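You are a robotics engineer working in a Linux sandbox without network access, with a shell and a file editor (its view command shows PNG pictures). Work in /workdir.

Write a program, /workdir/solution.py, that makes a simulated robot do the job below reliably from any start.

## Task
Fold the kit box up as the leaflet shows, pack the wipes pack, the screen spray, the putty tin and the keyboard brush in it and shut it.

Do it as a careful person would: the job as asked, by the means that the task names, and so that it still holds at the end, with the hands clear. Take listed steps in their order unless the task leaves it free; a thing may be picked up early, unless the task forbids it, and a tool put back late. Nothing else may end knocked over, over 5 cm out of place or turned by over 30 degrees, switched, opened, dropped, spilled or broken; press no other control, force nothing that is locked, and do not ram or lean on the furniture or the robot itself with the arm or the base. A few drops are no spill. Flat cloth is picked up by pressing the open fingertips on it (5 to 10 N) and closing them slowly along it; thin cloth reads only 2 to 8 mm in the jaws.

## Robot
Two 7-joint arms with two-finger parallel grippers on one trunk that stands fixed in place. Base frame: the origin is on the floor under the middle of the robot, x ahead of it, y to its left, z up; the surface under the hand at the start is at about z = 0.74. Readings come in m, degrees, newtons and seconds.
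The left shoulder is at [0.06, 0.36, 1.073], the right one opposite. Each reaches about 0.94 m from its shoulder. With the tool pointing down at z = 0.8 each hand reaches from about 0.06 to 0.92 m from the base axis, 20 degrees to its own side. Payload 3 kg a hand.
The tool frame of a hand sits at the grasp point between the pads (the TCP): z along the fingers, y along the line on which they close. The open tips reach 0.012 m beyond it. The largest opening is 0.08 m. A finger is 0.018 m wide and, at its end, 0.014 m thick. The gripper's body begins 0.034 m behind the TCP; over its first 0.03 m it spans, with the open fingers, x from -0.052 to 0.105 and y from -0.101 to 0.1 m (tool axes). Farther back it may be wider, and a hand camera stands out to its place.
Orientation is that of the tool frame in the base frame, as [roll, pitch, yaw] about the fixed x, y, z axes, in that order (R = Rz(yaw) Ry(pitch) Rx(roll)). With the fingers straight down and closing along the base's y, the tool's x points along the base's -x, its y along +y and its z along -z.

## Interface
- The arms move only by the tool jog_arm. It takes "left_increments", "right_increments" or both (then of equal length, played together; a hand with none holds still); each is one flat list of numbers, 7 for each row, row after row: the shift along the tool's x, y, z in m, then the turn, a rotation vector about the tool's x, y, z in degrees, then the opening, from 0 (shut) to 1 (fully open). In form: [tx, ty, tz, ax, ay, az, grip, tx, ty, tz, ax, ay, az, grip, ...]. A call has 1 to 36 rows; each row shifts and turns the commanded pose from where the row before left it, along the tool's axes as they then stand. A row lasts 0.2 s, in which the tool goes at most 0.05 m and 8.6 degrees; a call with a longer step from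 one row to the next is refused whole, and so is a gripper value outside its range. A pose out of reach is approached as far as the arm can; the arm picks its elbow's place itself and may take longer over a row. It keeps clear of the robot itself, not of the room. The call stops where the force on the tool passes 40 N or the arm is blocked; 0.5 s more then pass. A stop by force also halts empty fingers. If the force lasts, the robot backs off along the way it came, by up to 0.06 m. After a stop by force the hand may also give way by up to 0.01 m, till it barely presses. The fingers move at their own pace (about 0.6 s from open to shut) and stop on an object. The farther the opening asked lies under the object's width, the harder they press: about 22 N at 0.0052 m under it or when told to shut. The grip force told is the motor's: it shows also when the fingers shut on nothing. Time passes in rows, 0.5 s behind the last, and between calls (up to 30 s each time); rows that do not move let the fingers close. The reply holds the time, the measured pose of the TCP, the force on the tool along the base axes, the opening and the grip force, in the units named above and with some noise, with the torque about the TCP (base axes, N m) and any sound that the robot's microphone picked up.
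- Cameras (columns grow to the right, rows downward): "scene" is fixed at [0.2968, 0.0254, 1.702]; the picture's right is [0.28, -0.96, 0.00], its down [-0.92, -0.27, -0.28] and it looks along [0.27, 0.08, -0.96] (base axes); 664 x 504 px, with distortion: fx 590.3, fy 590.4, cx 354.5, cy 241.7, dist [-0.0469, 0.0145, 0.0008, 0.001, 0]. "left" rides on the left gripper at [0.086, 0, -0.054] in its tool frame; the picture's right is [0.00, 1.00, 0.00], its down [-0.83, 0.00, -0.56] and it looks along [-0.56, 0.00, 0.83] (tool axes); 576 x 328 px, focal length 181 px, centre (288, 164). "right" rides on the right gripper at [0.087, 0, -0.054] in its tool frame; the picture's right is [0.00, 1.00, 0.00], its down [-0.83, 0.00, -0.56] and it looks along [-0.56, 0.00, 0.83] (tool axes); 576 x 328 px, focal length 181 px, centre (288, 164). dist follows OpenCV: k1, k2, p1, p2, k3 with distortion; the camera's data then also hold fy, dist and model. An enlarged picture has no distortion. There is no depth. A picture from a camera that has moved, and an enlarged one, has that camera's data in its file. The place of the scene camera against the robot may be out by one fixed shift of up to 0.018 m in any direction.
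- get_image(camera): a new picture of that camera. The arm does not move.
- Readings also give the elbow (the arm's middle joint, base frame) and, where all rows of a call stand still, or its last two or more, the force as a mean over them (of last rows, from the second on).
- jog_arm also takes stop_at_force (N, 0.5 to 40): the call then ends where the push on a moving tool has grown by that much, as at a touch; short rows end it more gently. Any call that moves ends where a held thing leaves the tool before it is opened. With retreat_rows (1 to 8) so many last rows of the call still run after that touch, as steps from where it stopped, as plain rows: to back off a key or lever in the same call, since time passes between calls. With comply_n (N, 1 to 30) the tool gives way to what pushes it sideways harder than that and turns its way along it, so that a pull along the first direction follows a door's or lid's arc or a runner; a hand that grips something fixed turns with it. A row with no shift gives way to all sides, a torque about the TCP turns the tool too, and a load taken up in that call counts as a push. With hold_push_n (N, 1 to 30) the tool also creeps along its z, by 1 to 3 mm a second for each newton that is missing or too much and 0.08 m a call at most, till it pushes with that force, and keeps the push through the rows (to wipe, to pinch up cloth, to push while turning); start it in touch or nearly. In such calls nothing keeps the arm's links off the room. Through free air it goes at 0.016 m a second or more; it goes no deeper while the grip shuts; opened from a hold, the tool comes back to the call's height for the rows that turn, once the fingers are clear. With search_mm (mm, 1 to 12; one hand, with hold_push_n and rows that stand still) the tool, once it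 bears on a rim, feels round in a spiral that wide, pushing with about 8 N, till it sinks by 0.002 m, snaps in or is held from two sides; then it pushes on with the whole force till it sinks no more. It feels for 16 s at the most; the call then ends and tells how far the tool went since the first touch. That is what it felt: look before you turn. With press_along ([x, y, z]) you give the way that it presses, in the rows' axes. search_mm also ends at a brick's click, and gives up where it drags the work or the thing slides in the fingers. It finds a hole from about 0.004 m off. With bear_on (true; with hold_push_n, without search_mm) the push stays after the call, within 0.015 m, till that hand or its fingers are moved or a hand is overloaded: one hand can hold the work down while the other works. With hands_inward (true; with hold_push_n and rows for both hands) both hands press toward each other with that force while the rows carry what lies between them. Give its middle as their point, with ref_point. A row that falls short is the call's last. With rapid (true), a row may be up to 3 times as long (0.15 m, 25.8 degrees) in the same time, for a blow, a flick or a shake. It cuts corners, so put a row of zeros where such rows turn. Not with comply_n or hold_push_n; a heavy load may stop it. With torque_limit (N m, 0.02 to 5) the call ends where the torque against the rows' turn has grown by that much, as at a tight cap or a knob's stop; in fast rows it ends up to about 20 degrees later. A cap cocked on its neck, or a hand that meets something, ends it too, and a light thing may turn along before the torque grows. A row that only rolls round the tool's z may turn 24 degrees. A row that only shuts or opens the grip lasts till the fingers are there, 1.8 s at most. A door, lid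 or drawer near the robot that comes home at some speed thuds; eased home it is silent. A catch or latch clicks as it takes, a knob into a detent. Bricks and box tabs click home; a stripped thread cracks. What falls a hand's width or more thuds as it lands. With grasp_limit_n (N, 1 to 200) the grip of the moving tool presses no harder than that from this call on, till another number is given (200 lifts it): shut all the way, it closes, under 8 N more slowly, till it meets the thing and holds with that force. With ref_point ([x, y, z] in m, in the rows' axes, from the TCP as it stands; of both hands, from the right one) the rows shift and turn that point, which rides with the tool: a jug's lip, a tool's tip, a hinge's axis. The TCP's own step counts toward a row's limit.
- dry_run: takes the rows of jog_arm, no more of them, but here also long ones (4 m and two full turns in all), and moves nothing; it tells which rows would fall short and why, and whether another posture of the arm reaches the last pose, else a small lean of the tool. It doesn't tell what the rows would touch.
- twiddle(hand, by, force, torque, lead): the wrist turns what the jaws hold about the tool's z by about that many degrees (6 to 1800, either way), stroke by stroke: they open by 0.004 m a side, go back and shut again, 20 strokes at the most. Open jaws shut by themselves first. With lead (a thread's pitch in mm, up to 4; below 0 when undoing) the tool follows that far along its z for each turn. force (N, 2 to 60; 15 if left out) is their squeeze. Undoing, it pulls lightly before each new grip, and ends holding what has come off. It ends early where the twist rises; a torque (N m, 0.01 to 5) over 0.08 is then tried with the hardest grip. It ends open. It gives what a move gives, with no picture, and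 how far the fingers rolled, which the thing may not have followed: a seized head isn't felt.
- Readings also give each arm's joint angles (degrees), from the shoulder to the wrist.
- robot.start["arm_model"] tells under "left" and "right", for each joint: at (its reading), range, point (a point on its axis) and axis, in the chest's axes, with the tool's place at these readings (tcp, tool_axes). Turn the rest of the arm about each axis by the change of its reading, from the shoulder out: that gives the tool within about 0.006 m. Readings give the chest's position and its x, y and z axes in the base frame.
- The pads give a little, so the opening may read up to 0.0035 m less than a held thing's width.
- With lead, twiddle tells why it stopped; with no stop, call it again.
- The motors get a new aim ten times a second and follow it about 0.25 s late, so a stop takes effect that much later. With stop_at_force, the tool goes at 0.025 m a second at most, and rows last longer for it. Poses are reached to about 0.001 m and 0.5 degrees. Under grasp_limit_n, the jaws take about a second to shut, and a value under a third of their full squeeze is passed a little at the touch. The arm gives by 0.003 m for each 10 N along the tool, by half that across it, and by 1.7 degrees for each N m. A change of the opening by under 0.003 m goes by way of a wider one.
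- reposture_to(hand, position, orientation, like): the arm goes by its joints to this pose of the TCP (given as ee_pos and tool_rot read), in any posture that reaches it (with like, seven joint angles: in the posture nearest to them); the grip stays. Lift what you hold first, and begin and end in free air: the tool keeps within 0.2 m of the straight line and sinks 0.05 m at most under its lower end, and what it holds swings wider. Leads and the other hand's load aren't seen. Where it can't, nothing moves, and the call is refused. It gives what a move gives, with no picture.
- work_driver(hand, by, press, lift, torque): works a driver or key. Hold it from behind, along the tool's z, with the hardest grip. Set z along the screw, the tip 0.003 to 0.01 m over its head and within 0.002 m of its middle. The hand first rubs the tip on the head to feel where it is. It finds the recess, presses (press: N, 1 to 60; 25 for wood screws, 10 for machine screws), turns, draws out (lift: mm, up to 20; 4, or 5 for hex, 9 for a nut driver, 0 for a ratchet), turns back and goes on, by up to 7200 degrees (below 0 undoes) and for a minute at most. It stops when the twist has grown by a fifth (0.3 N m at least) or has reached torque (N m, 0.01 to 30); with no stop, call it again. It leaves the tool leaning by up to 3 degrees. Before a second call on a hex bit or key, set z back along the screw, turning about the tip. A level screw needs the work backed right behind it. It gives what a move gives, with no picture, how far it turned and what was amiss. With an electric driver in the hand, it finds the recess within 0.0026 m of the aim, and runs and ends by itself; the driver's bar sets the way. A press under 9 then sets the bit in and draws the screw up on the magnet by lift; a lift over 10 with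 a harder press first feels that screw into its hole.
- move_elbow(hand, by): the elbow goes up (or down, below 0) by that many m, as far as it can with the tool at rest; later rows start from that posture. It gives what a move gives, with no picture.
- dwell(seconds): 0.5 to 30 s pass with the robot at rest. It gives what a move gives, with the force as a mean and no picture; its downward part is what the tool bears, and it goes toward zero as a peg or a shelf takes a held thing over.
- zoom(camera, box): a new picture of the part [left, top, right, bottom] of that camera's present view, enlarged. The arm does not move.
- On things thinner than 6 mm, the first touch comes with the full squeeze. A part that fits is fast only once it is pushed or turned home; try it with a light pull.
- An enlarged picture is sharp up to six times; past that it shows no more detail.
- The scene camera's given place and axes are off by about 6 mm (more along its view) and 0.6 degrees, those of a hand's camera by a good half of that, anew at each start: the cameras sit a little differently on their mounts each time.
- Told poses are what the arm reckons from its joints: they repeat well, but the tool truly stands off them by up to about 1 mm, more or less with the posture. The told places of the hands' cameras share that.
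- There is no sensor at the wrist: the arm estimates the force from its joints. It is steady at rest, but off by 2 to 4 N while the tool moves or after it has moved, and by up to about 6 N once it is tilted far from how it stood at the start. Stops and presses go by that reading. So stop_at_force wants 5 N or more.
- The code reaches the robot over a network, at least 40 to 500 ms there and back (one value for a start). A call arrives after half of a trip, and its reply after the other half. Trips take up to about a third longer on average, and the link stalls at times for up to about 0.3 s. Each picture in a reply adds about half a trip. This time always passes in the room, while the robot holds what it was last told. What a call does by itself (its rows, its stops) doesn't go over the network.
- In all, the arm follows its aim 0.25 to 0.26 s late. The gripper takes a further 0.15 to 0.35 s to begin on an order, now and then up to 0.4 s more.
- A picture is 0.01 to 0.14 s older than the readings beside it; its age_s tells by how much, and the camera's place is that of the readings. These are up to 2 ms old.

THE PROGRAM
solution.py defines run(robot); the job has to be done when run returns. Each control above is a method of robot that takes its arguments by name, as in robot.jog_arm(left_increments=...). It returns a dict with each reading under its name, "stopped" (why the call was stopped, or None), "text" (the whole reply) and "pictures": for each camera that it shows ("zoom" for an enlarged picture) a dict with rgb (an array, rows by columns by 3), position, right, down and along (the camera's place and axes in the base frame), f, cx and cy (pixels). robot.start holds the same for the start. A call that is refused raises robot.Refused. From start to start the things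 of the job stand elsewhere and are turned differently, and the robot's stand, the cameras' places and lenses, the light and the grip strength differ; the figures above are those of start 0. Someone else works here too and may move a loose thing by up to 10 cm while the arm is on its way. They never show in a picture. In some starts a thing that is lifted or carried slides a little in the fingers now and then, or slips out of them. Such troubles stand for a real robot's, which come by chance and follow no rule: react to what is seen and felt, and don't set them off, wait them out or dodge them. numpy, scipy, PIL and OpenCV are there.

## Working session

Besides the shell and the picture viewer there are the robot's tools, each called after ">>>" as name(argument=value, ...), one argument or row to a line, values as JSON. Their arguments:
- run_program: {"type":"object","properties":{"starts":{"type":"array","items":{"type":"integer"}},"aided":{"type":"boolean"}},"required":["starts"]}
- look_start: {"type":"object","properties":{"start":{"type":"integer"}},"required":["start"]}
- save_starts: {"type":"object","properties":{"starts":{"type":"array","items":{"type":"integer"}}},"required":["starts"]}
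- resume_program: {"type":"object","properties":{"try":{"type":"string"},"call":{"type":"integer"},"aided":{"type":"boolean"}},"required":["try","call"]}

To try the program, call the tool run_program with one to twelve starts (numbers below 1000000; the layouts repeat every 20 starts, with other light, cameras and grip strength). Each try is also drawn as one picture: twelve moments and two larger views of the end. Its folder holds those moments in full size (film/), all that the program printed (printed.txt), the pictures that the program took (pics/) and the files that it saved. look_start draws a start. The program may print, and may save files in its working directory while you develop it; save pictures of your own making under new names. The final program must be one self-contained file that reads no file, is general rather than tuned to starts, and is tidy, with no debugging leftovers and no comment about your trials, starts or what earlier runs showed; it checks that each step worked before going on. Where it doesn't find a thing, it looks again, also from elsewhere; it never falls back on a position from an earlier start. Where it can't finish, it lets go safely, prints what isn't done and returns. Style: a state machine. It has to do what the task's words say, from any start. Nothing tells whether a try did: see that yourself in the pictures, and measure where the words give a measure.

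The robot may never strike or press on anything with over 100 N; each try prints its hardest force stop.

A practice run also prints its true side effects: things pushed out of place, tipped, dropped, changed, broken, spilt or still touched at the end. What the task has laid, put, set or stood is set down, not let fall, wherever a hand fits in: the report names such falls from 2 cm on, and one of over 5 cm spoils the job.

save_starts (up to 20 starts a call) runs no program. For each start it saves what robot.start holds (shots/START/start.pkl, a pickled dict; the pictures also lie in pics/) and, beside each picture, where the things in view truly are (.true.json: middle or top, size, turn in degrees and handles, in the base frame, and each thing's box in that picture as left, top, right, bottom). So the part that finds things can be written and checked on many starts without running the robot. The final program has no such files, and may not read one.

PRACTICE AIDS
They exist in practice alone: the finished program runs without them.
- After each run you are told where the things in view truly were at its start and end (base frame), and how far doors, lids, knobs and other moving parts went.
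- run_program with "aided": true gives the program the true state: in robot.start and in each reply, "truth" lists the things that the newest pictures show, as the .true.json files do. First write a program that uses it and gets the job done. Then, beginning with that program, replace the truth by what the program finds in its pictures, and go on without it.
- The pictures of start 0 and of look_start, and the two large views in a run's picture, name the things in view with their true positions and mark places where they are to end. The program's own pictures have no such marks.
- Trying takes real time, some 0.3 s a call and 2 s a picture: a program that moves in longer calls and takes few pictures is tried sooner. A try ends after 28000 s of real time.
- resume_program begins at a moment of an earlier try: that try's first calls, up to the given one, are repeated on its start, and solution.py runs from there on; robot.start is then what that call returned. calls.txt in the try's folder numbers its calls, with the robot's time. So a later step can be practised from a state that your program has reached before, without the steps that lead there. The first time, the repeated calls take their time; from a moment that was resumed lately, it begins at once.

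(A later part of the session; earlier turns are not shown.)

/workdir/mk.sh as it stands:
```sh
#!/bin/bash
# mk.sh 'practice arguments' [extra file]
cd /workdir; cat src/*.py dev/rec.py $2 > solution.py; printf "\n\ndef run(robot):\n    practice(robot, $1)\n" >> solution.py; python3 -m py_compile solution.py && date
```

```bash
cd /workdir && sed -n 421,900p src/e_job.py
```

```text
            raise Trouble('a front ear still sticks out')
        return 'start_front_wall'

    def start_front_wall(self):
        """Picks the front flaps up by their edge, a little at first, until their creases are broken."""
        hand, arms = self.front_hand, self.arms

        def toe(angle, squeeze, z=0.0):
            c, s = cs(angle)
            radius = ROLL_LEN + 1 - squeeze
            return self.at((0, FRONT_Y - radius * c, z + radius * s), lean(-Y, min(1.2 * angle, 16)) @ TOWARD_FRONT, 0, TOE)

        self.hold_base(lambda: toe(0, -8, 60))
        arms.spread(hand)
        for angles in ((4, 8), (4, 8, 14, 20, 30, 40, 50)):
            floor = self.skim(hand, lambda z, gap: toe(0, -2 - gap, z))
            arms.press(hand, 9, 12, self.box.axes @ Y, give=0.45)
            squeeze = (arms.aim[hand].p - toe(0, 0, floor).p) @ self.box.axes @ Y
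            arms.move({hand: [toe(a, squeeze + min(a, 16) / 4, floor) for a in angles]}, step=12)
            arms.move({hand: [toe(angles[-1] * 0.45, squeeze + 3, floor), toe(angles[-1] * 0.4, -10, floor)]}, step=12)
        arms.move({hand: [self.at((0, -190, 110), TOWARD_FRONT)]})
        self.expect(front=16)
        self.look({'front': range(0, 45, 3)})
        if self.box.folds['front'] < 7:
            raise Trouble('the front wall still lies flat')
        return 'roll_front_wall'

    def astride(self, y, z, opening, tilt=0.0):
        """The front hand astride the front wall, with the tip of its outer pad at (y, z)."""
        return self.at((-42, y, z), lean(-Y, tilt) @ ALONG, opening, vec(0, -opening / 2, 12))

    def roll_front_wall(self):
        """One finger raises the front wall and rolls its inner half over the ears; the other backs the wall."""
        hand, arms = self.front_hand, self.arms

        def toe(y, z, tilt=0.0):
            opening = float(np.clip(y + 198, 0, 44))
            return self.at((-42, y, z), lean(-Y, tilt) @ ALONG, opening, vec(0, opening / 2 + FINGER_THICKNESS, 12))

        def at_edge(front, total):
            y, z = outside(FRONT_LEN, front, total, 55)
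            return toe(FRONT_Y - y - 1.8, z - 13.3)

        def on_face(front, total, tilt):
            y, z = outside(FRONT_LEN, front, total, 41, -0.3)
            return toe(FRONT_Y - y, z, tilt)

        self.hold_base(lambda: toe(-205, 50))
        arms.spread(hand)
        arms.move({hand: [toe(-198, 18)]}, step=25)
        arms.move({hand: [at_edge(*a) for a in ((14, 21), (20, 35), (24, 50), (26, 65), (26, 80), (26, 95), (26, 108))]},
                  step=10)
        arms.move({hand: [on_face(*a) for a in ((45, 118, 0), (60, 130, 0), (72, 146, 5), (80, 160, 12), (86, 168, 16))]},
                  step=8)
        arms.move({hand: [self.astride(*a) for a in ((-93, 44, 38, 16), (-86, 45, 30, 16), (-86, 40, 30, 12),
                                                     (-86, 34, 30, 8), (-86, 25, 30, 4), (-86, 16, 30), (-86, 14, 22))]},
                  step=3)
        self.expect(**dict.fromkeys(LOCKED, 90))
        return 'lock_front_wall'

    def lock_front_wall(self):
        """Pinches the rolled wall lower and lower until its two tabs click into their slots."""
        hand, arms, clicks = self.front_hand, self.arms, self.arms.clicks
        for z in (14, 10, 8, 8, 8):
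            width = arms.opening(hand)
            arms.move({hand: [self.astride(-86, z, width + 4)]}, step=3, rest=1)
            arms.move({hand: [self.astride(-88, z, max(9, width - 6))._replace(opening=0)]}, step=3, rest=2)
            if arms.opening(hand) < 11:
                arms.grip(hand, arms.opening(hand) + 0.5)
                arms.press(hand, 24, 5)
            if arms.clicks >= clicks + 2:
                break
        arms.move({hand: [self.astride(-94, 9, 26)]}, rest=1)
        arms.move({hand: [self.astride(-94, 70, 26), self.at((0, RIM_Y, 70), TOWARD_FRONT, FULL_OPENING)]})
        self.seat_rim()
        if arms.clicks < clicks + 2:
            raise Trouble('the tabs did not click')
        return 'make_room'

    def seat_rim(self):
        """Presses the top of the front wall level, which drives its tabs all the way home."""
        self.hold(self.front_hand, vec(0, RIM_Y, RIM_Z), TOWARD_FRONT, 22, FULL_OPENING)
        self.arms.move({self.front_hand: [self.by(self.front_hand, 0, 0, 20)]}, step=10)

    def move_box(self, needs):
        """Draws the box by its front wall to the place that suits these needs best."""
        front, lid, arms = self.front_hand, self.lid_hand, self.arms
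        goal = choose_place(self.box, needs, self.table,
                            [bulk(name, spot) for name, spot in self.spots.items() if name not in self.packed],
                            self.farthest, [arms.chains[hand].shoulder for hand in (front, lid)])
        if max(np.linalg.norm(goal.world(p) - self.box.world(p)) for p in (-90 * Y, 330 * Y)) < 12:
            return
        self.pinch_front_wall(lambda: self.watching()[lid][0])
        start = self.box

        def carried(hand, share, lift):
            box = start.changed({n: (1 - share) * start.value(n) + share * goal.value(n) for n in ('x', 'y', 'yaw')})
            return Pose(box.world(start.local(arms.aim[hand].p) + lift * Z), rot(Z, box.yaw - start.yaw) @ arms.aim[hand].R)

        arms.move({hand: [carried(hand, *step) for step in ((0, 4), (0.5, 4), (1, 4), (1, 0))] for hand in HANDS},
                  step=15, turn=3, rest=1)
        self.box = goal
        self.release()
        if self.look() > 20:
            raise Trouble('the box did not come along')

    def make_room(self):
        """Brings the lid onto the table, clear of the things and within reach of both hands."""
        arms = self.arms
        self.holding = False
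        arms.move({hand: [self.raised(hand, 70)] for hand in HANDS}, step=20)
        arms.move(self.watching(180))
        self.find_things(THINGS)
        self.farthest = np.median([spot.p[0] for spot in self.spots.values()]) - 70
        self.move_box(FOR_CREASING)
        return 'fold_back_ears'

    def hold_front_wall(self, goal, force, scans=None):
        """The front hand stands on the front wall, leaning out of the way, while the lid hand goes to goal()."""
        front, lid = self.front_hand, self.lid_hand
        point, R = vec(0, -86, 51), LEANING_OUT
        self.holding = False
        self.arms.move({lid: [self.raised(lid, 80)]}, step=20)
        self.approach(lambda: {front: [self.at(point + 40 * Z, R, FULL_OPENING)], lid: [goal()]}, scans)
        self.hold(front, point, R, force)

    def fold_back_ears(self):
        hand, ears = self.lid_hand, {s: f'{side} back ear' for s, side in SIDES.items()}
        scans = dict.fromkeys(ears.values(), range(-45, 105, 5))
        self.hold_front_wall(lambda: self.at((0, 150, 130), TOWARD_LID, 44), 22, scans)
        for s, ear in ears.items():
            if self.box.folds[ear] < 75:
                self.sweep_ear(hand, s, 1, 176)
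        self.arms.move({hand: [self.at((0, 170, 130), TOWARD_LID)],
                        self.front_hand: [self.raised(self.front_hand, 90)]}, step=25)
        self.look(scans)
        if min(self.box.folds[ear] for ear in ears.values()) < 65:
            raise Trouble('a back ear still sticks out')
        return 'start_lid_flaps'

    def pinch_front_wall(self, goal):
        """The front hand takes the tray by its front wall, while the lid hand goes to goal()."""
        hand, arms = self.front_hand, self.arms
        self.approach(lambda: {hand: [self.at((0, RIM_Y, 85), ALONG, 30)], self.lid_hand: [goal()]})
        arms.move({hand: [self.at((0, RIM_Y, 65), ALONG)]})
        if arms.lower(hand, self.at((0, RIM_Y, 26), ALONG), 12) > 5:
            raise Trouble('a finger landed on the front wall')
        self.load = Load(hand, [arms.aim[hand]._replace(opening=0)], 30)
        arms.grip(hand, 0)
        if not 6 < arms.opening(hand) < 14:
            raise Trouble('the fingers missed the front wall')
        return arms.aim[hand]

    def release(self):
        """Opens the hand that holds something and lifts it off."""
        hand, _, opening = self.load
        self.arms.grip(hand, opening)
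        self.load, self.arms.carrying = None, False
        self.arms.move({hand: [self.raised(hand, 100)]}, step=20)

    def tipped(self, pose, pivot, axis, angle, share=1.0):
        """A pose carried round a level axis of the box frame; the tool turns by a share of the angle."""
        centre, axis = self.box.world(pivot), self.box.hand * self.box.axes @ axis
        return Pose(centre + rot(axis, angle) @ (pose.p - centre), rot(axis, angle * share) @ pose.R, pose.opening)

    def start_lid_flaps(self):
        """Breaks the creases of both wings and the flap: each is pinned while the tray is tipped toward it."""
        front, lid, arms = self.front_hand, self.lid_hand, self.arms
        flat = [name for name in LID_FLAPS if self.box.folds[name] < 9]
        home = self.pinch_front_wall(lambda: self.at((0, 220, 110), ALONG, 60))

        def lever(pin, R, opening, heel, outward, tip):
            arms.move({lid: [self.at(pin + 55 * Z, R, opening, heel)]})
            arms.spread(lid)
            self.hold(lid, pin, R, 28, using=heel, direction=R[:, 2])
            arms.move({front: [tip(a) for a in (10, 20, 30, 40, 50)]}, step=25, rest=2)
            arms.move({front: [tip(a) for a in (40, 30, 21)]}, step=25, rest=1)
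            arms.move({lid: [self.by(lid, *(3 * outward + 10 * Z)), self.by(lid, *(8 * outward + 60 * Z))]}, step=10)
            arms.move({front: [tip(a) for a in (10, 0)]}, step=25, rest=1)

        def pitched(angle):
            back = self.tipped(self.at((0, 108, 1.5), ALONG, None, 0 * TIP), (0, FLAP_Y, 1.5), -X, angle)
            pose = self.tipped(home, (0, 108, 1.5), -X, max(0.6 * angle, angle - 14))
            return pose._replace(p=pose.p + back.p - self.box.world((0, 108, 1.5)))

        for s, side in SIDES.items():
            if f'{side} wing' in flat:
                lever(vec(s * 94, 220, CARD), lean(s * X, 22 if s > 0 else 8) @ ALONG, 60, inner_toe(-s), s * X,
                      lambda angle: self.tipped(home, (s * WING_X, 0, 1.5), s * Y, angle, 0.8))
        if 'flap' in flat:
            lever(vec(0, 312, CARD), lean(Y, 10) @ TOWARD_LID, 70, TOE * (-1, 1, 1), Y, pitched)
        self.release()
        arms.move({lid: [self.at((0, 300, 130), TOWARD_LID)]})
        self.expect(**dict.fromkeys(flat, 16))
        self.look(dict.fromkeys(flat, range(0, 40, 3)))
        if min(self.box.folds[name] for name in LID_FLAPS) < 8:
            raise Trouble('a wing or the flap still lies flat')
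        return 'crease_lid_flaps'

    def crease_lid_flaps(self):
        """Creases the far wing and the flap till they stay square, and the near wing so that it springs out.

        That spring against the side wall is what keeps the lid shut.
        """
        front, lid, arms = self.front_hand, self.lid_hand, self.arms
        self.approach(lambda: {front: [self.at((0, 20, 100), TOWARD_FRONT, 60), self.at((0, 150, 80), TOWARD_FRONT)],
                               lid: [self.at((0, 330, 100), lean(Y, 22) @ TOWARD_LID, FULL_OPENING)]})
        self.hold(front, vec(0, 150, CARD), TOWARD_FRONT, 32)

        def crease(name, top, reach, tilt, lowest, finger):
            def behind(fold, squeeze):
                x, z = edge_of(0, reach, fold)
                if fold >= 90 - tilt:
                    c, s = cs(fold)
                    x, z = edge_of(0, reach - 8, fold)
                    return finger(x - squeeze * s, z + squeeze * c)
                low = max(lowest, z - 8)
                return finger(x - (z - low) * math.tan(math.radians(tilt)) - squeeze, low)

            start, rest = min(self.box.folds[name], 80), 0.55 * top
            arms.move({lid: [finger(reach + 10, 60), behind(start - 2, -10)]}, step=25)
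            arms.move({lid: [behind(a, 5 if a < 80 else 3.5) for a in (start - 2, *range(25, top, 15), top) if a >= start - 2]},
                      step=8, rest=15 if name == 'flap' else 4)
            arms.move({lid: [behind(a, -5) for a in np.linspace(top - 20, rest - 30, 4)] + [finger(reach - 5, 62)]}, step=15)
            self.box = self.box.changed({name: rest})

        for s, side in SIDES.items():
            if self.box.folds[f'{side} wing'] < CREASED[f'{side} wing']:
                crease(f'{side} wing', 170 if s > 0 else 100, 38.2, 5, 4, lambda out, z: self.at(
                    (s * (WING_X + out), 255, z), lean(s * X, 5) @ lean(Y, 22) @ TOWARD_LID, FULL_OPENING, vec(0, s * 40, 12)))
        if self.box.folds['flap'] < CREASED['flap']:
            crease('flap', 170, FLAP_LEN, 15, 5.5,
                   lambda out, z: self.at((0, FLAP_Y + out, z), lean(Y, 15) @ TOWARD_LID, 40, TOE))
        arms.move({front: [self.by(front, 0, 0, 15), self.raised(front, 100)], lid: [self.raised(lid, 110)]}, step=20)
        self.look(dict.fromkeys(LID_FLAPS, range(0, 110, 4)))
        if any(self.box.folds[name] < least for name, least in CREASED.items()):
            raise Trouble('a wing or the flap did not stay up')
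        return 'raise_back_wall'

    def raise_back_wall(self):
        """Tips the tray onto its back, which creases the back wall and leaves the lid off the table."""
        front, lid, arms = self.front_hand, self.lid_hand, self.arms
        home = self.pinch_front_wall(lambda: self.at((0, 260, 130), TOWARD_LID))
        arms.move({lid: [self.parked(lid)._replace(p=self.box.world((60, 560, 260)))]})
        poses = [self.tipped(home, (0, BACK_Y, 1.5), -X, a) for a in range(0, 91, 10)]
        poses = [pose for pose in poses if np.linalg.norm(pose.p + pose.R @ WRIST - arms.chains[front].shoulder) < 745]
        arms.move({front: poses[1:]}, rest=15)
        arms.move({front: poses[-2::-1]}, rest=1)
        self.release()
        self.expect(back=35)
        arms.move(self.watching())
        self.look({'back': range(0, 60, 3)})
        if self.box.folds['back'] < 20:
            raise Trouble('the back wall did not stay up')
        return 'pick_thing'

    def pick_thing(self):
        """Takes up the next thing, looking at it from close by until it is seen to lie still."""
        arms, name = self.arms, next(name for name in THINGS if name not in self.packed)
        width = THINGS[name].size[1]
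        self.find_things([name])
        for _ in range(5):
            spot = self.spots[name]
            reach = {hand: np.linalg.norm((spot.p - arms.chains[hand].shoulder)[:2]) for hand in HANDS}
            hands = sorted((hand for hand in HANDS if reach[hand] < max(720, min(reach.values()) + 1)), key=reach.get)
            if reach[hands[0]] > ARM_REACH:
                self.draw_nearer(hands[0], name)
                continue
            relief = Relief(self.box.solids() + [bulk(n, s) for n, s in self.spots.items() if n != name])
            hand, pose, shift = choose_grasp(name, spot, hands, relief)
            hover = pose._replace(p=pose.p + 55 * Z)
            if np.linalg.norm(arms.aim[hand].p - hover.p) < 6 and abs(to_rotvec(arms.aim[hand].R.T @ pose.R)[2]) < 20:
                break
            self.fly(hand, hover)
            if name not in self.note_things([self.view(hand)]):
                self.find_things([name])
        else:
            raise Trouble(f'the {name} does not lie still')
        arms.move({hand: [hover, pose._replace(p=pose.p + 20 * Z)]}, step=20)
        if arms.lower(hand, pose) > 4:
            raise Trouble(f'a finger landed on something beside the {name}')
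        self.load = Load(hand, [Pose(pose.p + shift + lift * Z, pose.R) for lift in (OVER_WALLS, 1)], width + 7)
        arms.move({hand: [arms.shifted(hand, shift, width + 7)]}, step=6, rest=1)
        arms.grip(hand, 0)
        arms.carrying = True
        arms.move({hand: [self.raised(hand, 25)]}, step=10, rest=1)
        if abs(arms.opening(hand) - width + 2) > 6:
            raise Trouble(f'the {name} is not in the fingers')
        lying = pose.R.T @ spot.R
        squared = rot(Z, -wrap(math.degrees(math.atan2(lying[1, 0], lying[0, 0])), 180)) @ lying
        self.held = (name, Spot(pose.R.T @ (spot.p - pose.p - shift) * (1, 0, 1), squared))
        return 'pack_thing'

    def draw_nearer(self, hand, name):
        """Sets the leaning fingertips on a thing that lies too far to be grasped and slides it closer."""
        arms, kind, spot = self.arms, THINGS[name], self.spots[name]
        top = spot.p + spot.R @ vec(*kind.body.mean(0)[:2], kind.size[2])
        way = (arms.chains[hand].shoulder - top) * (1, 1, 0)
        excess = np.linalg.norm(way) - ARM_REACH
        R = lean(unit(way), min(25.0, 3 + excess / 3.5)) @ ALONG
        self.fly(hand, Pose(top - R @ TIP + 25 * Z, R, 0))
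        arms.move({hand: [arms.shifted(hand, -20 * Z)]}, step=10, rest=1)
        if arms.press(hand, 6):
            arms.move({hand: [arms.shifted(hand, (excess + 30) * unit(way))]}, step=8, rest=1)
        arms.move({hand: [self.raised(hand, 90)]}, step=20)
        arms.move({hand: [Pose(R=ALONG, opening=FULL_OPENING)]})
        self.find_things([name])

    def fly(self, hand, goal):
        """Takes a hand to a goal, over the lid unless it is near already; the other hand makes way."""
        arms, other = self.arms, HANDS[hand == 'left']
        if np.linalg.norm(arms.aim[other].p - self.parked(other).p) > 5:
            arms.move({other: [self.raised(other, OVER_LID), self.parked(other)]})
        if np.linalg.norm(arms.aim[hand].p - goal.p) > 35 or abs(to_rotvec(arms.aim[hand].R.T @ goal.R)[2]) > 30:
            arms.move({hand: [self.raised(hand, OVER_LID), goal._replace(p=vec(*goal.p[:2], TABLE + OVER_LID + 12))]})
            arms.spread(hand)
        arms.move({hand: [goal]}, step=30)

    def slot(self, name):
        """A thing's place in the tray, evened out between a wing and the neighbour in its row."""
        (x, y), low, high = THINGS[name].slot, -WING_ROOM, WING_ROOM
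        for other in self.packed:
            if THINGS[other].slot[1] * y > 0:
                xs = self.box.local(bulk(other, self.spots[other]))[:, 0]
                return ((low + xs.min()) / 2 if x < 0 else (xs.max() + high) / 2), y
        return x, y

    def pack_thing(self):
        """Carries the thing round the lid, sees how it sits in the fingers and sets it down in its slot."""
        arms, hand, (name, grip) = self.arms, self.load.hand, self.held
        kind, start = THINGS[name], self.box.local(arms.aim[hand].p)
        hover = self.at((*kind.slot, OVER_WALLS), ALONG)
        detour = [self.at((200, 90, OVER_WALLS), ALONG)] if start[1] > 90 else []
        arms.move({hand: [self.raised(hand, OVER_WALLS), *detour, hover]}, step=25, rest=1)
        tool, view = arms.pose(hand), self.view(hand)
        guess = Spot(tool.p + tool.R @ grip.p, tool.R @ grip.R)
        hull, _ = patch(view, kind, OVER_WALLS, lambda point: np.linalg.norm(point - tool.p) < 60)
        if hull is None or abs(arms.opening(hand) - kind.size[1] + 2) > 6:
            raise Trouble(f'the {name} has left the fingers')
        spot = fit_thing(view, kind, hull, guess, vec(6, 0, 2, 0, 0, 0), UP_AND_DOWN).spot
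        corners = self.box.local(bulk(name, spot))
        shift = vec(*self.slot(name), CARD) - (*corners.mean(0)[:2], corners[:, 2].min())
        goal = Pose(tool.p + self.box.axes @ shift, self.at(Z, ALONG).R)
        arms.move({hand: [goal._replace(p=vec(*goal.p[:2], tool.p[2]))]})
        if arms.lower(hand, goal._replace(p=goal.p - Z), 8) > 9:
            raise Trouble(f'the {name} met something on its way down')
        self.load = self.load._replace(opening=kind.size[1] + 5)
        self.release()
        self.packed.append(name)
        return 'check_packing'

    def check_packing(self):
        """Looks into the tray; what does not lie flat in it, clear of the wings and the flap, is packed again."""
        self.arms.move({hand: [self.raised(hand, OVER_LID)] + path for hand, path in self.watching().items()})
        self.arms.spread()
        views = [self.view(hand) for hand in HANDS]
        self.look(views=views)
        seen = self.note_things(views)
        for name in self.packed:
            corners = self.box.local(bulk(name, self.spots[name]))
            off = abs(corners.mean(0)[:2] - THINGS[name].slot)
            if name not in seen or abs(corners[:, 0]).max() > WING_ROOM + 1.5 or (off > (9, 20)).any():
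                self.packed.remove(name)
                raise Trouble(f'the {name} does not lie in its place')
        return 'pick_thing' if len(self.packed) < len(THINGS) else 'turn_to_shut'

    def turn_to_shut(self):
        """Draws the packed box out to where the lid hand has room behind the lid."""
        self.arms.move(self.watching(180))
        self.move_box(FOR_SHUTTING)
        return 'shut_lid'

    def shut_lid(self):
        """One finger lifts the lid from behind and the other tucks the near wing in as it comes down."""
        front, lid, arms = self.front_hand, self.lid_hand, self.arms

        def behind(back, fold, reach, x, tilt, roll=21.7):
            y, z = outside(BACK_LEN, back, back + fold, reach, 1.5 - FULL_OPENING * cs(roll)[1])
            R = rot((0, *cs(back + fold)), roll) @ lean(Y, tilt) @ TOWARD_LID
            return self.at((x, BACK_Y + y, z), R, FULL_OPENING, TOE - FULL_OPENING / 2 * Y)

        def on_top(fold):
            return behind(90, fold, 100, -85, 15, 0)

        def tucking(y, z):
            return self.at((0, y, z), LEANING_OUT, FULL_OPENING, TOE)

        low = self.box.folds['back'] - 5
        self.hold_front_wall(lambda: self.at((0, 320, 230), TOWARD_LID, FULL_OPENING), 28)
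        arms.move({lid: [behind(low, 0, 190, -118, 42), behind(low, 0, 147, -118, 42)]})
        arms.spread(lid)
        arms.move({lid: [behind(*a) for a in ((44, 1, 147, -118, 42), (58, 2, 145, -118, 45), (72, 4, 140, -118, 50),
                                              (85, 6, 135, -118, 56), (87, 6, 100, -118, 56),
                                              (90, 15, 100, -118, 60), (90, 30, 100, -118, 60))]}, step=25)
        arms.move({lid: [behind(90, 30, 100, -70, 60)]}, step=10, rest=1)
        arms.move({lid: [behind(90, fold, 100, -70, 90 - fold) for fold in (45, 55, 65)]}, step=10, stop_at_force=12)
        arms.move({lid: [behind(90, 65, 100, -85, 25, roll) for roll in (12, 0)] + [on_top(70)]}, step=10)
        arms.move({front: [tucking(-80, 64), tucking(-68, 64)]}, step=4, rest=1)
        arms.move({lid: [on_top(75), on_top(80)]}, step=5, stop_at_force=18)
        arms.move({front: [tucking(-95, 70), tucking(-130, 120)]}, step=15)
        arms.move({lid: [on_top(85), on_top(90)]}, step=5, stop_at_force=18)
        arms.move({lid: [self.by(lid, 0, 0, -2)]}, step=2, rest=20)
        arms.move({lid: [self.by(lid, 0, 0, 12)]}, step=4)
        arms.move({lid: [self.raised(lid, 110), *self.watching()[lid]]})
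        self.seat_rim()
        return 'check_lid'

    def check_lid(self):
        """Sees that the lid has stayed down, with both wings inside."""
        self.arms.move({hand: [self.raised(hand, 120)] + path for hand, path in self.watching().items()})
        self.expect(back=90, lid=90, near_wing=90)
        self.look({'lid': range(30, 93, 3), 'back': range(30, 93, 3), **dict.fromkeys(WINGS, range(0, 100, 15))})
        if min(self.box.folds[name] for name in ['back', 'lid'] + WINGS) < 80:
            raise Trouble('the lid is not shut')
        return 'done'


def run(robot):
    Job(robot).run()
```

```bash
cd /workdir && cat dev/rec.py && ./mk.sh "tries=2"
```

```text
# ======================================================================= practice-only recorder
import pickle, os, copy
np.set_printoptions(precision=1, suppress=True, linewidth=200)
TN = {'kit box front wall': 'front', 'kit box wall top': 'rim', 'kit box inner wall': 'inner', 'kit box back wall': 'back', 'kit box lid': 'lid', 'kit box lid flap': 'flap'}
def short(n): return ''.join(w[0] for w in n.split()) if ' ' in n else n[:2]
def seg_gap(a, b):
    t = np.linspace(0, 1, 12)[:, None]; A = a[0] + t * (a[1] - a[0]); B = b[0] + t * (b[1] - b[0])
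    return np.linalg.norm(A[:, None] - B[None], axis=2).min() - a[2] - b[2]
PN = 'upper fore strut j6 wrist flange bar cam block fA fB'.split()
def gap_of(parts):
    n = len(parts) // 2
    t = np.linspace(0, 1, 12)[:, None]; P = np.array([a + t * (b - a) for a, b, r in parts]); r = np.array([p[2] for p in parts])
    D = np.linalg.norm(P[:n, None, :, None] - P[None, n:, None], axis=-1).min((2, 3)) - r[:n, None] - r[n:]
    i, j = np.unravel_index(D.argmin(), D.shape)
    return D[i, j], PN[i], PN[j]
class Rec:
    def __init__(s, robot):
        s.r = robot; s.start = robot.start; s.Refused = robot.Refused; s.truth = []; s.n = 0; s.job = None; s.calls = []; s.gap = (999,); s.verbose = False; s.fmax = 0
    def __getattr__(s, name):
        def f(**kw):
            r = getattr(s.r, name)(**kw); s.n += 1
            if r.get('truth'): s.truth = r['truth']
            s.calls.append((name, kw, {k: v for k, v in r.items() if k != 'pictures'}))
            if 'left_ee_pos' in r and s.job:
                s.job.arms.reading = r; s.gap = min(s.gap, gap_of(s.job.arms.parts()))
                s.fmax = max(s.fmax, *[np.linalg.norm(r[h + '_ft_force']) for h in HANDS])
            ex = [l[:170] for l in r['text'].split('\n') if any(k in l for k in ('heard', 'out of reach', 'stopped in', 'left the'))]
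            if ex: say('   !', s.n, ex)
            if s.verbose and name == 'jog_arm': s.job.log('     .')
            return r
        return f
LINES = []
def say(*a): LINES.append(' '.join(map(str, a)))
def plain(o):
    if isinstance(o, tuple) and hasattr(o, '_fields'): return ('NT', type(o).__name__, [plain(v) for v in o])
    if isinstance(o, dict): return {k: plain(v) for k, v in o.items()}
    if isinstance(o, (list, tuple)): return type(o)(plain(v) for v in o)
    return o
def rich(o):
    if isinstance(o, tuple) and len(o) == 3 and isinstance(o[0], str) and o[0] == 'NT': return globals()[o[1]](*[rich(v) for v in o[2]])
    if isinstance(o, dict): return {k: rich(v) for k, v in o.items()}
    if isinstance(o, (list, tuple)): return type(o)(rich(v) for v in o)
    return o
class DevJob(Job):
    def __init__(s, robot):
        rec = Rec(robot); super().__init__(rec); rec.job = s; s.looks = []; s.snaps = {}; s.views = []; s.trail = []
    def true_state(s):
        out = {}
        for t in s.robot.truth:
            n = t['name']
            if n == 'kit box': out['pose'] = (np.array(t['centre']) * 1000, t['yaw'], t['tilt'])
            elif 'now' in t:
                if n in TN: out[TN[n]] = t['now']
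                else:
                    w = n.split()[2:]; far = (w[0] == 'right') == (s.box.hand > 0)
                    out[('far ' if far else 'near ') + ' '.join(w[1:]).replace('side', 'wall').replace('lid wing', 'wing')] = t['now']
        return out
    def log(s, tag):
        a = s.arms; out = f"{tag} #{s.robot.n} t={a.reading['t']:.0f}"
        if s.box is None: return say(out)
        for h, k in ((s.front_hand, 'F'), (s.lid_hand, 'D')):
            out += f" {k}{np.round(s.box.local(a.pose(h).p))}{np.round(np.array(a.reading[h + '_ft_force']) @ s.box.axes)}w{a.opening(h):.0f}"
        out = out.replace('. ', ' ').replace('.]', ']').replace('  ', ' ').replace('  ', ' ').replace('[ ', '[')
        T = s.true_state(); p = T.pop('pose', None)
        say(out, ' '.join(f'{short(n)}={v:.0f}' for n, v in sorted(T.items()) if abs(v) > 0.6), f'box{s.box.local(p[0])} tilt{p[2]}' if p else '')
    def view(s, camera):
        v = super().view(camera); x = (camera, {k: w for k, w in vars(v).items() if k in ('told', 'focal', 'centre', 'dist')}, np.uint8(np.clip(v.raw, 0, 255)), v.free > 0.5, s.true_state() if s.box else None)
        s.seen = getattr(s, 'seen', []) + [x]; s.views.append((s.robot.n, x, s.robot.truth))
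        return v
    def note_things(s, views):
        seen = super().note_things(views); T = {t['name']: t for t in s.robot.truth}
        say(f'  things #{s.robot.n}', *[f"{short(n)}{s.box.local(s.spots[n].p)[:2].round()}" + (f"e{(s.spots[n].p[:2] - np.array(T[n]['centre'][:2]) * 1000).round()}" if n in T else '') for n in seen]); return seen
    def look(s, *a, **k):
        before = s.box; s.seen = s.seen[-len(k['views']):] if 'views' in k else []
        try: return super().look(*a, **k)
        finally:
            T = {}
            for x in s.seen: T.update(x[4])
            p = T.pop('pose', None)
            s.looks.append(dict(n=s.robot.n, before=vars(before), after=vars(s.box), args=(a, {}), seen=s.seen, cams={n: vars(c).copy() for n, c in s.cameras.items()}))
            say(f"  look #{s.robot.n} sh{LAST[0].share:.2f}/{LAST[0].count} at {s.box.x:.0f},{s.box.y:.0f},{s.box.yaw:.0f}", f"err{-s.box.local(p[0])[:2]} {wrap(s.box.yaw - p[1], 180):.1f}" if p else '',
                  ' '.join(f"{short(n)}={v:.0f}" + (f"/{T[n]:.0f}" if n in T else '') for n, v in s.box.folds.items() if (abs(v) > 0.6 or abs(T.get(n, 0)) > 2) and not (v == 90 and abs(T.get(n, 90) - 90) < 3)))
    def snap(s, state):
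        key = state if state not in s.snaps else f'{state}@{s.robot.n}'
        s.snaps[key] = dict(n=s.robot.n, box=s.box and dict(vars(s.box)), cameras={n: dict(vars(c)) for n, c in s.cameras.items()}, aim={h: tuple(p) for h, p in s.arms.aim.items()},
                            swivel=dict(s.arms.swivel), carrying=s.arms.carrying, clicks=s.arms.clicks, extra=plain({k: v for k, v in vars(s).items() if k in KEEP}))
    def step(s, state):
        if state == s.stop or s.fails >= s.tries: return 'done'
        s.snap(state); s.robot.gap = (999,); s.robot.fmax = 0; n0 = s.robot.n; mark = ''
        try: return getattr(s, state)()
        except Trouble as t:
            say('TROUBLE', state, t); s.log('   at'); s.fails += 1; mark = '!'
            if s.fails >= s.tries: return 'done'
            raise
        finally:
            g = s.robot.gap; sw = [round(s.arms.chains[h].elbow_circle(s.arms.chains[h].forward(s.arms.angles(h))[1])[0]) for h in HANDS]
            say(f"== {state} #{n0}-{s.robot.n} t={s.arms.reading['t']:.0f} gap {g[0]:.0f}{g[1:]} fmax {s.robot.fmax:.0f} sw{sw}")
            s.trail.append(short(state.replace('_', ' ')) + f'{n0}' + mark + (f'(gap{g[0]:.0f})' if g[0] < 20 else '') + (f'(f{s.robot.fmax:.0f})' if s.robot.fmax > 38 else ''))
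    def save(s):
        pickle.dump(dict(snaps=s.snaps, calls=s.robot.calls, looks=s.looks, views=s.views, start={k: v for k, v in s.robot.start.items() if k != 'pictures'}), open('rec.pkl', 'wb'))
        open('log.txt', 'w').write('\n'.join(LINES) + '\n')
    def restore(s, folder, state):
        v = pickle.load(open(f'/workdir/runs/{folder}/rec.pkl', 'rb'))['snaps'][state]; b = v['box']
        s.box = Box(b['x'], b['y'], b['yaw'], b['hand'], b['folds']); s.robot.n = v['n']
        for n, c in v['cameras'].items(): vars(s.cameras[n]).update(c)
        s.arms.aim = {h: Pose(*p) for h, p in v['aim'].items()}; vars(s).update(rich(v['extra'])); s.arms.swivel = v.get('swivel', s.arms.swivel); s.arms.carrying = v.get('carrying', False); s.arms.clicks = v.get('clicks', 0)
KEEP = ('front_hand', 'lid_hand', 'table', 'spots', 'packed', 'holding', 'farthest', 'load', 'held')
LAST = [None]; _fit = fit_box
def fit_box(*a, **k):
    LAST[0] = _fit(*a, **k); return LAST[0]
def practice(robot, resume=None, state='survey', stop=None, tries=1, verbose=False, cls=None, loud=False):
    if resume and 'arm_model' not in robot.start:
        robot.start['arm_model'] = pickle.load(open(f'/workdir/runs/{resume}/rec.pkl', 'rb'))['start']['arm_model']
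    job = (cls or DevJob)(robot); job.robot.verbose = verbose; job.stop = stop; job.tries = tries; job.fails = 0
    if resume: job.restore(resume, state)
    try: job.run(state.split('@')[0])
    finally:
        job.snap('end'); job.save()
        print('\n'.join(l for l in LINES if loud or l.startswith('TROUBLE'))); print(' '.join(job.trail))
    return job
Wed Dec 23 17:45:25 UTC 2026
```

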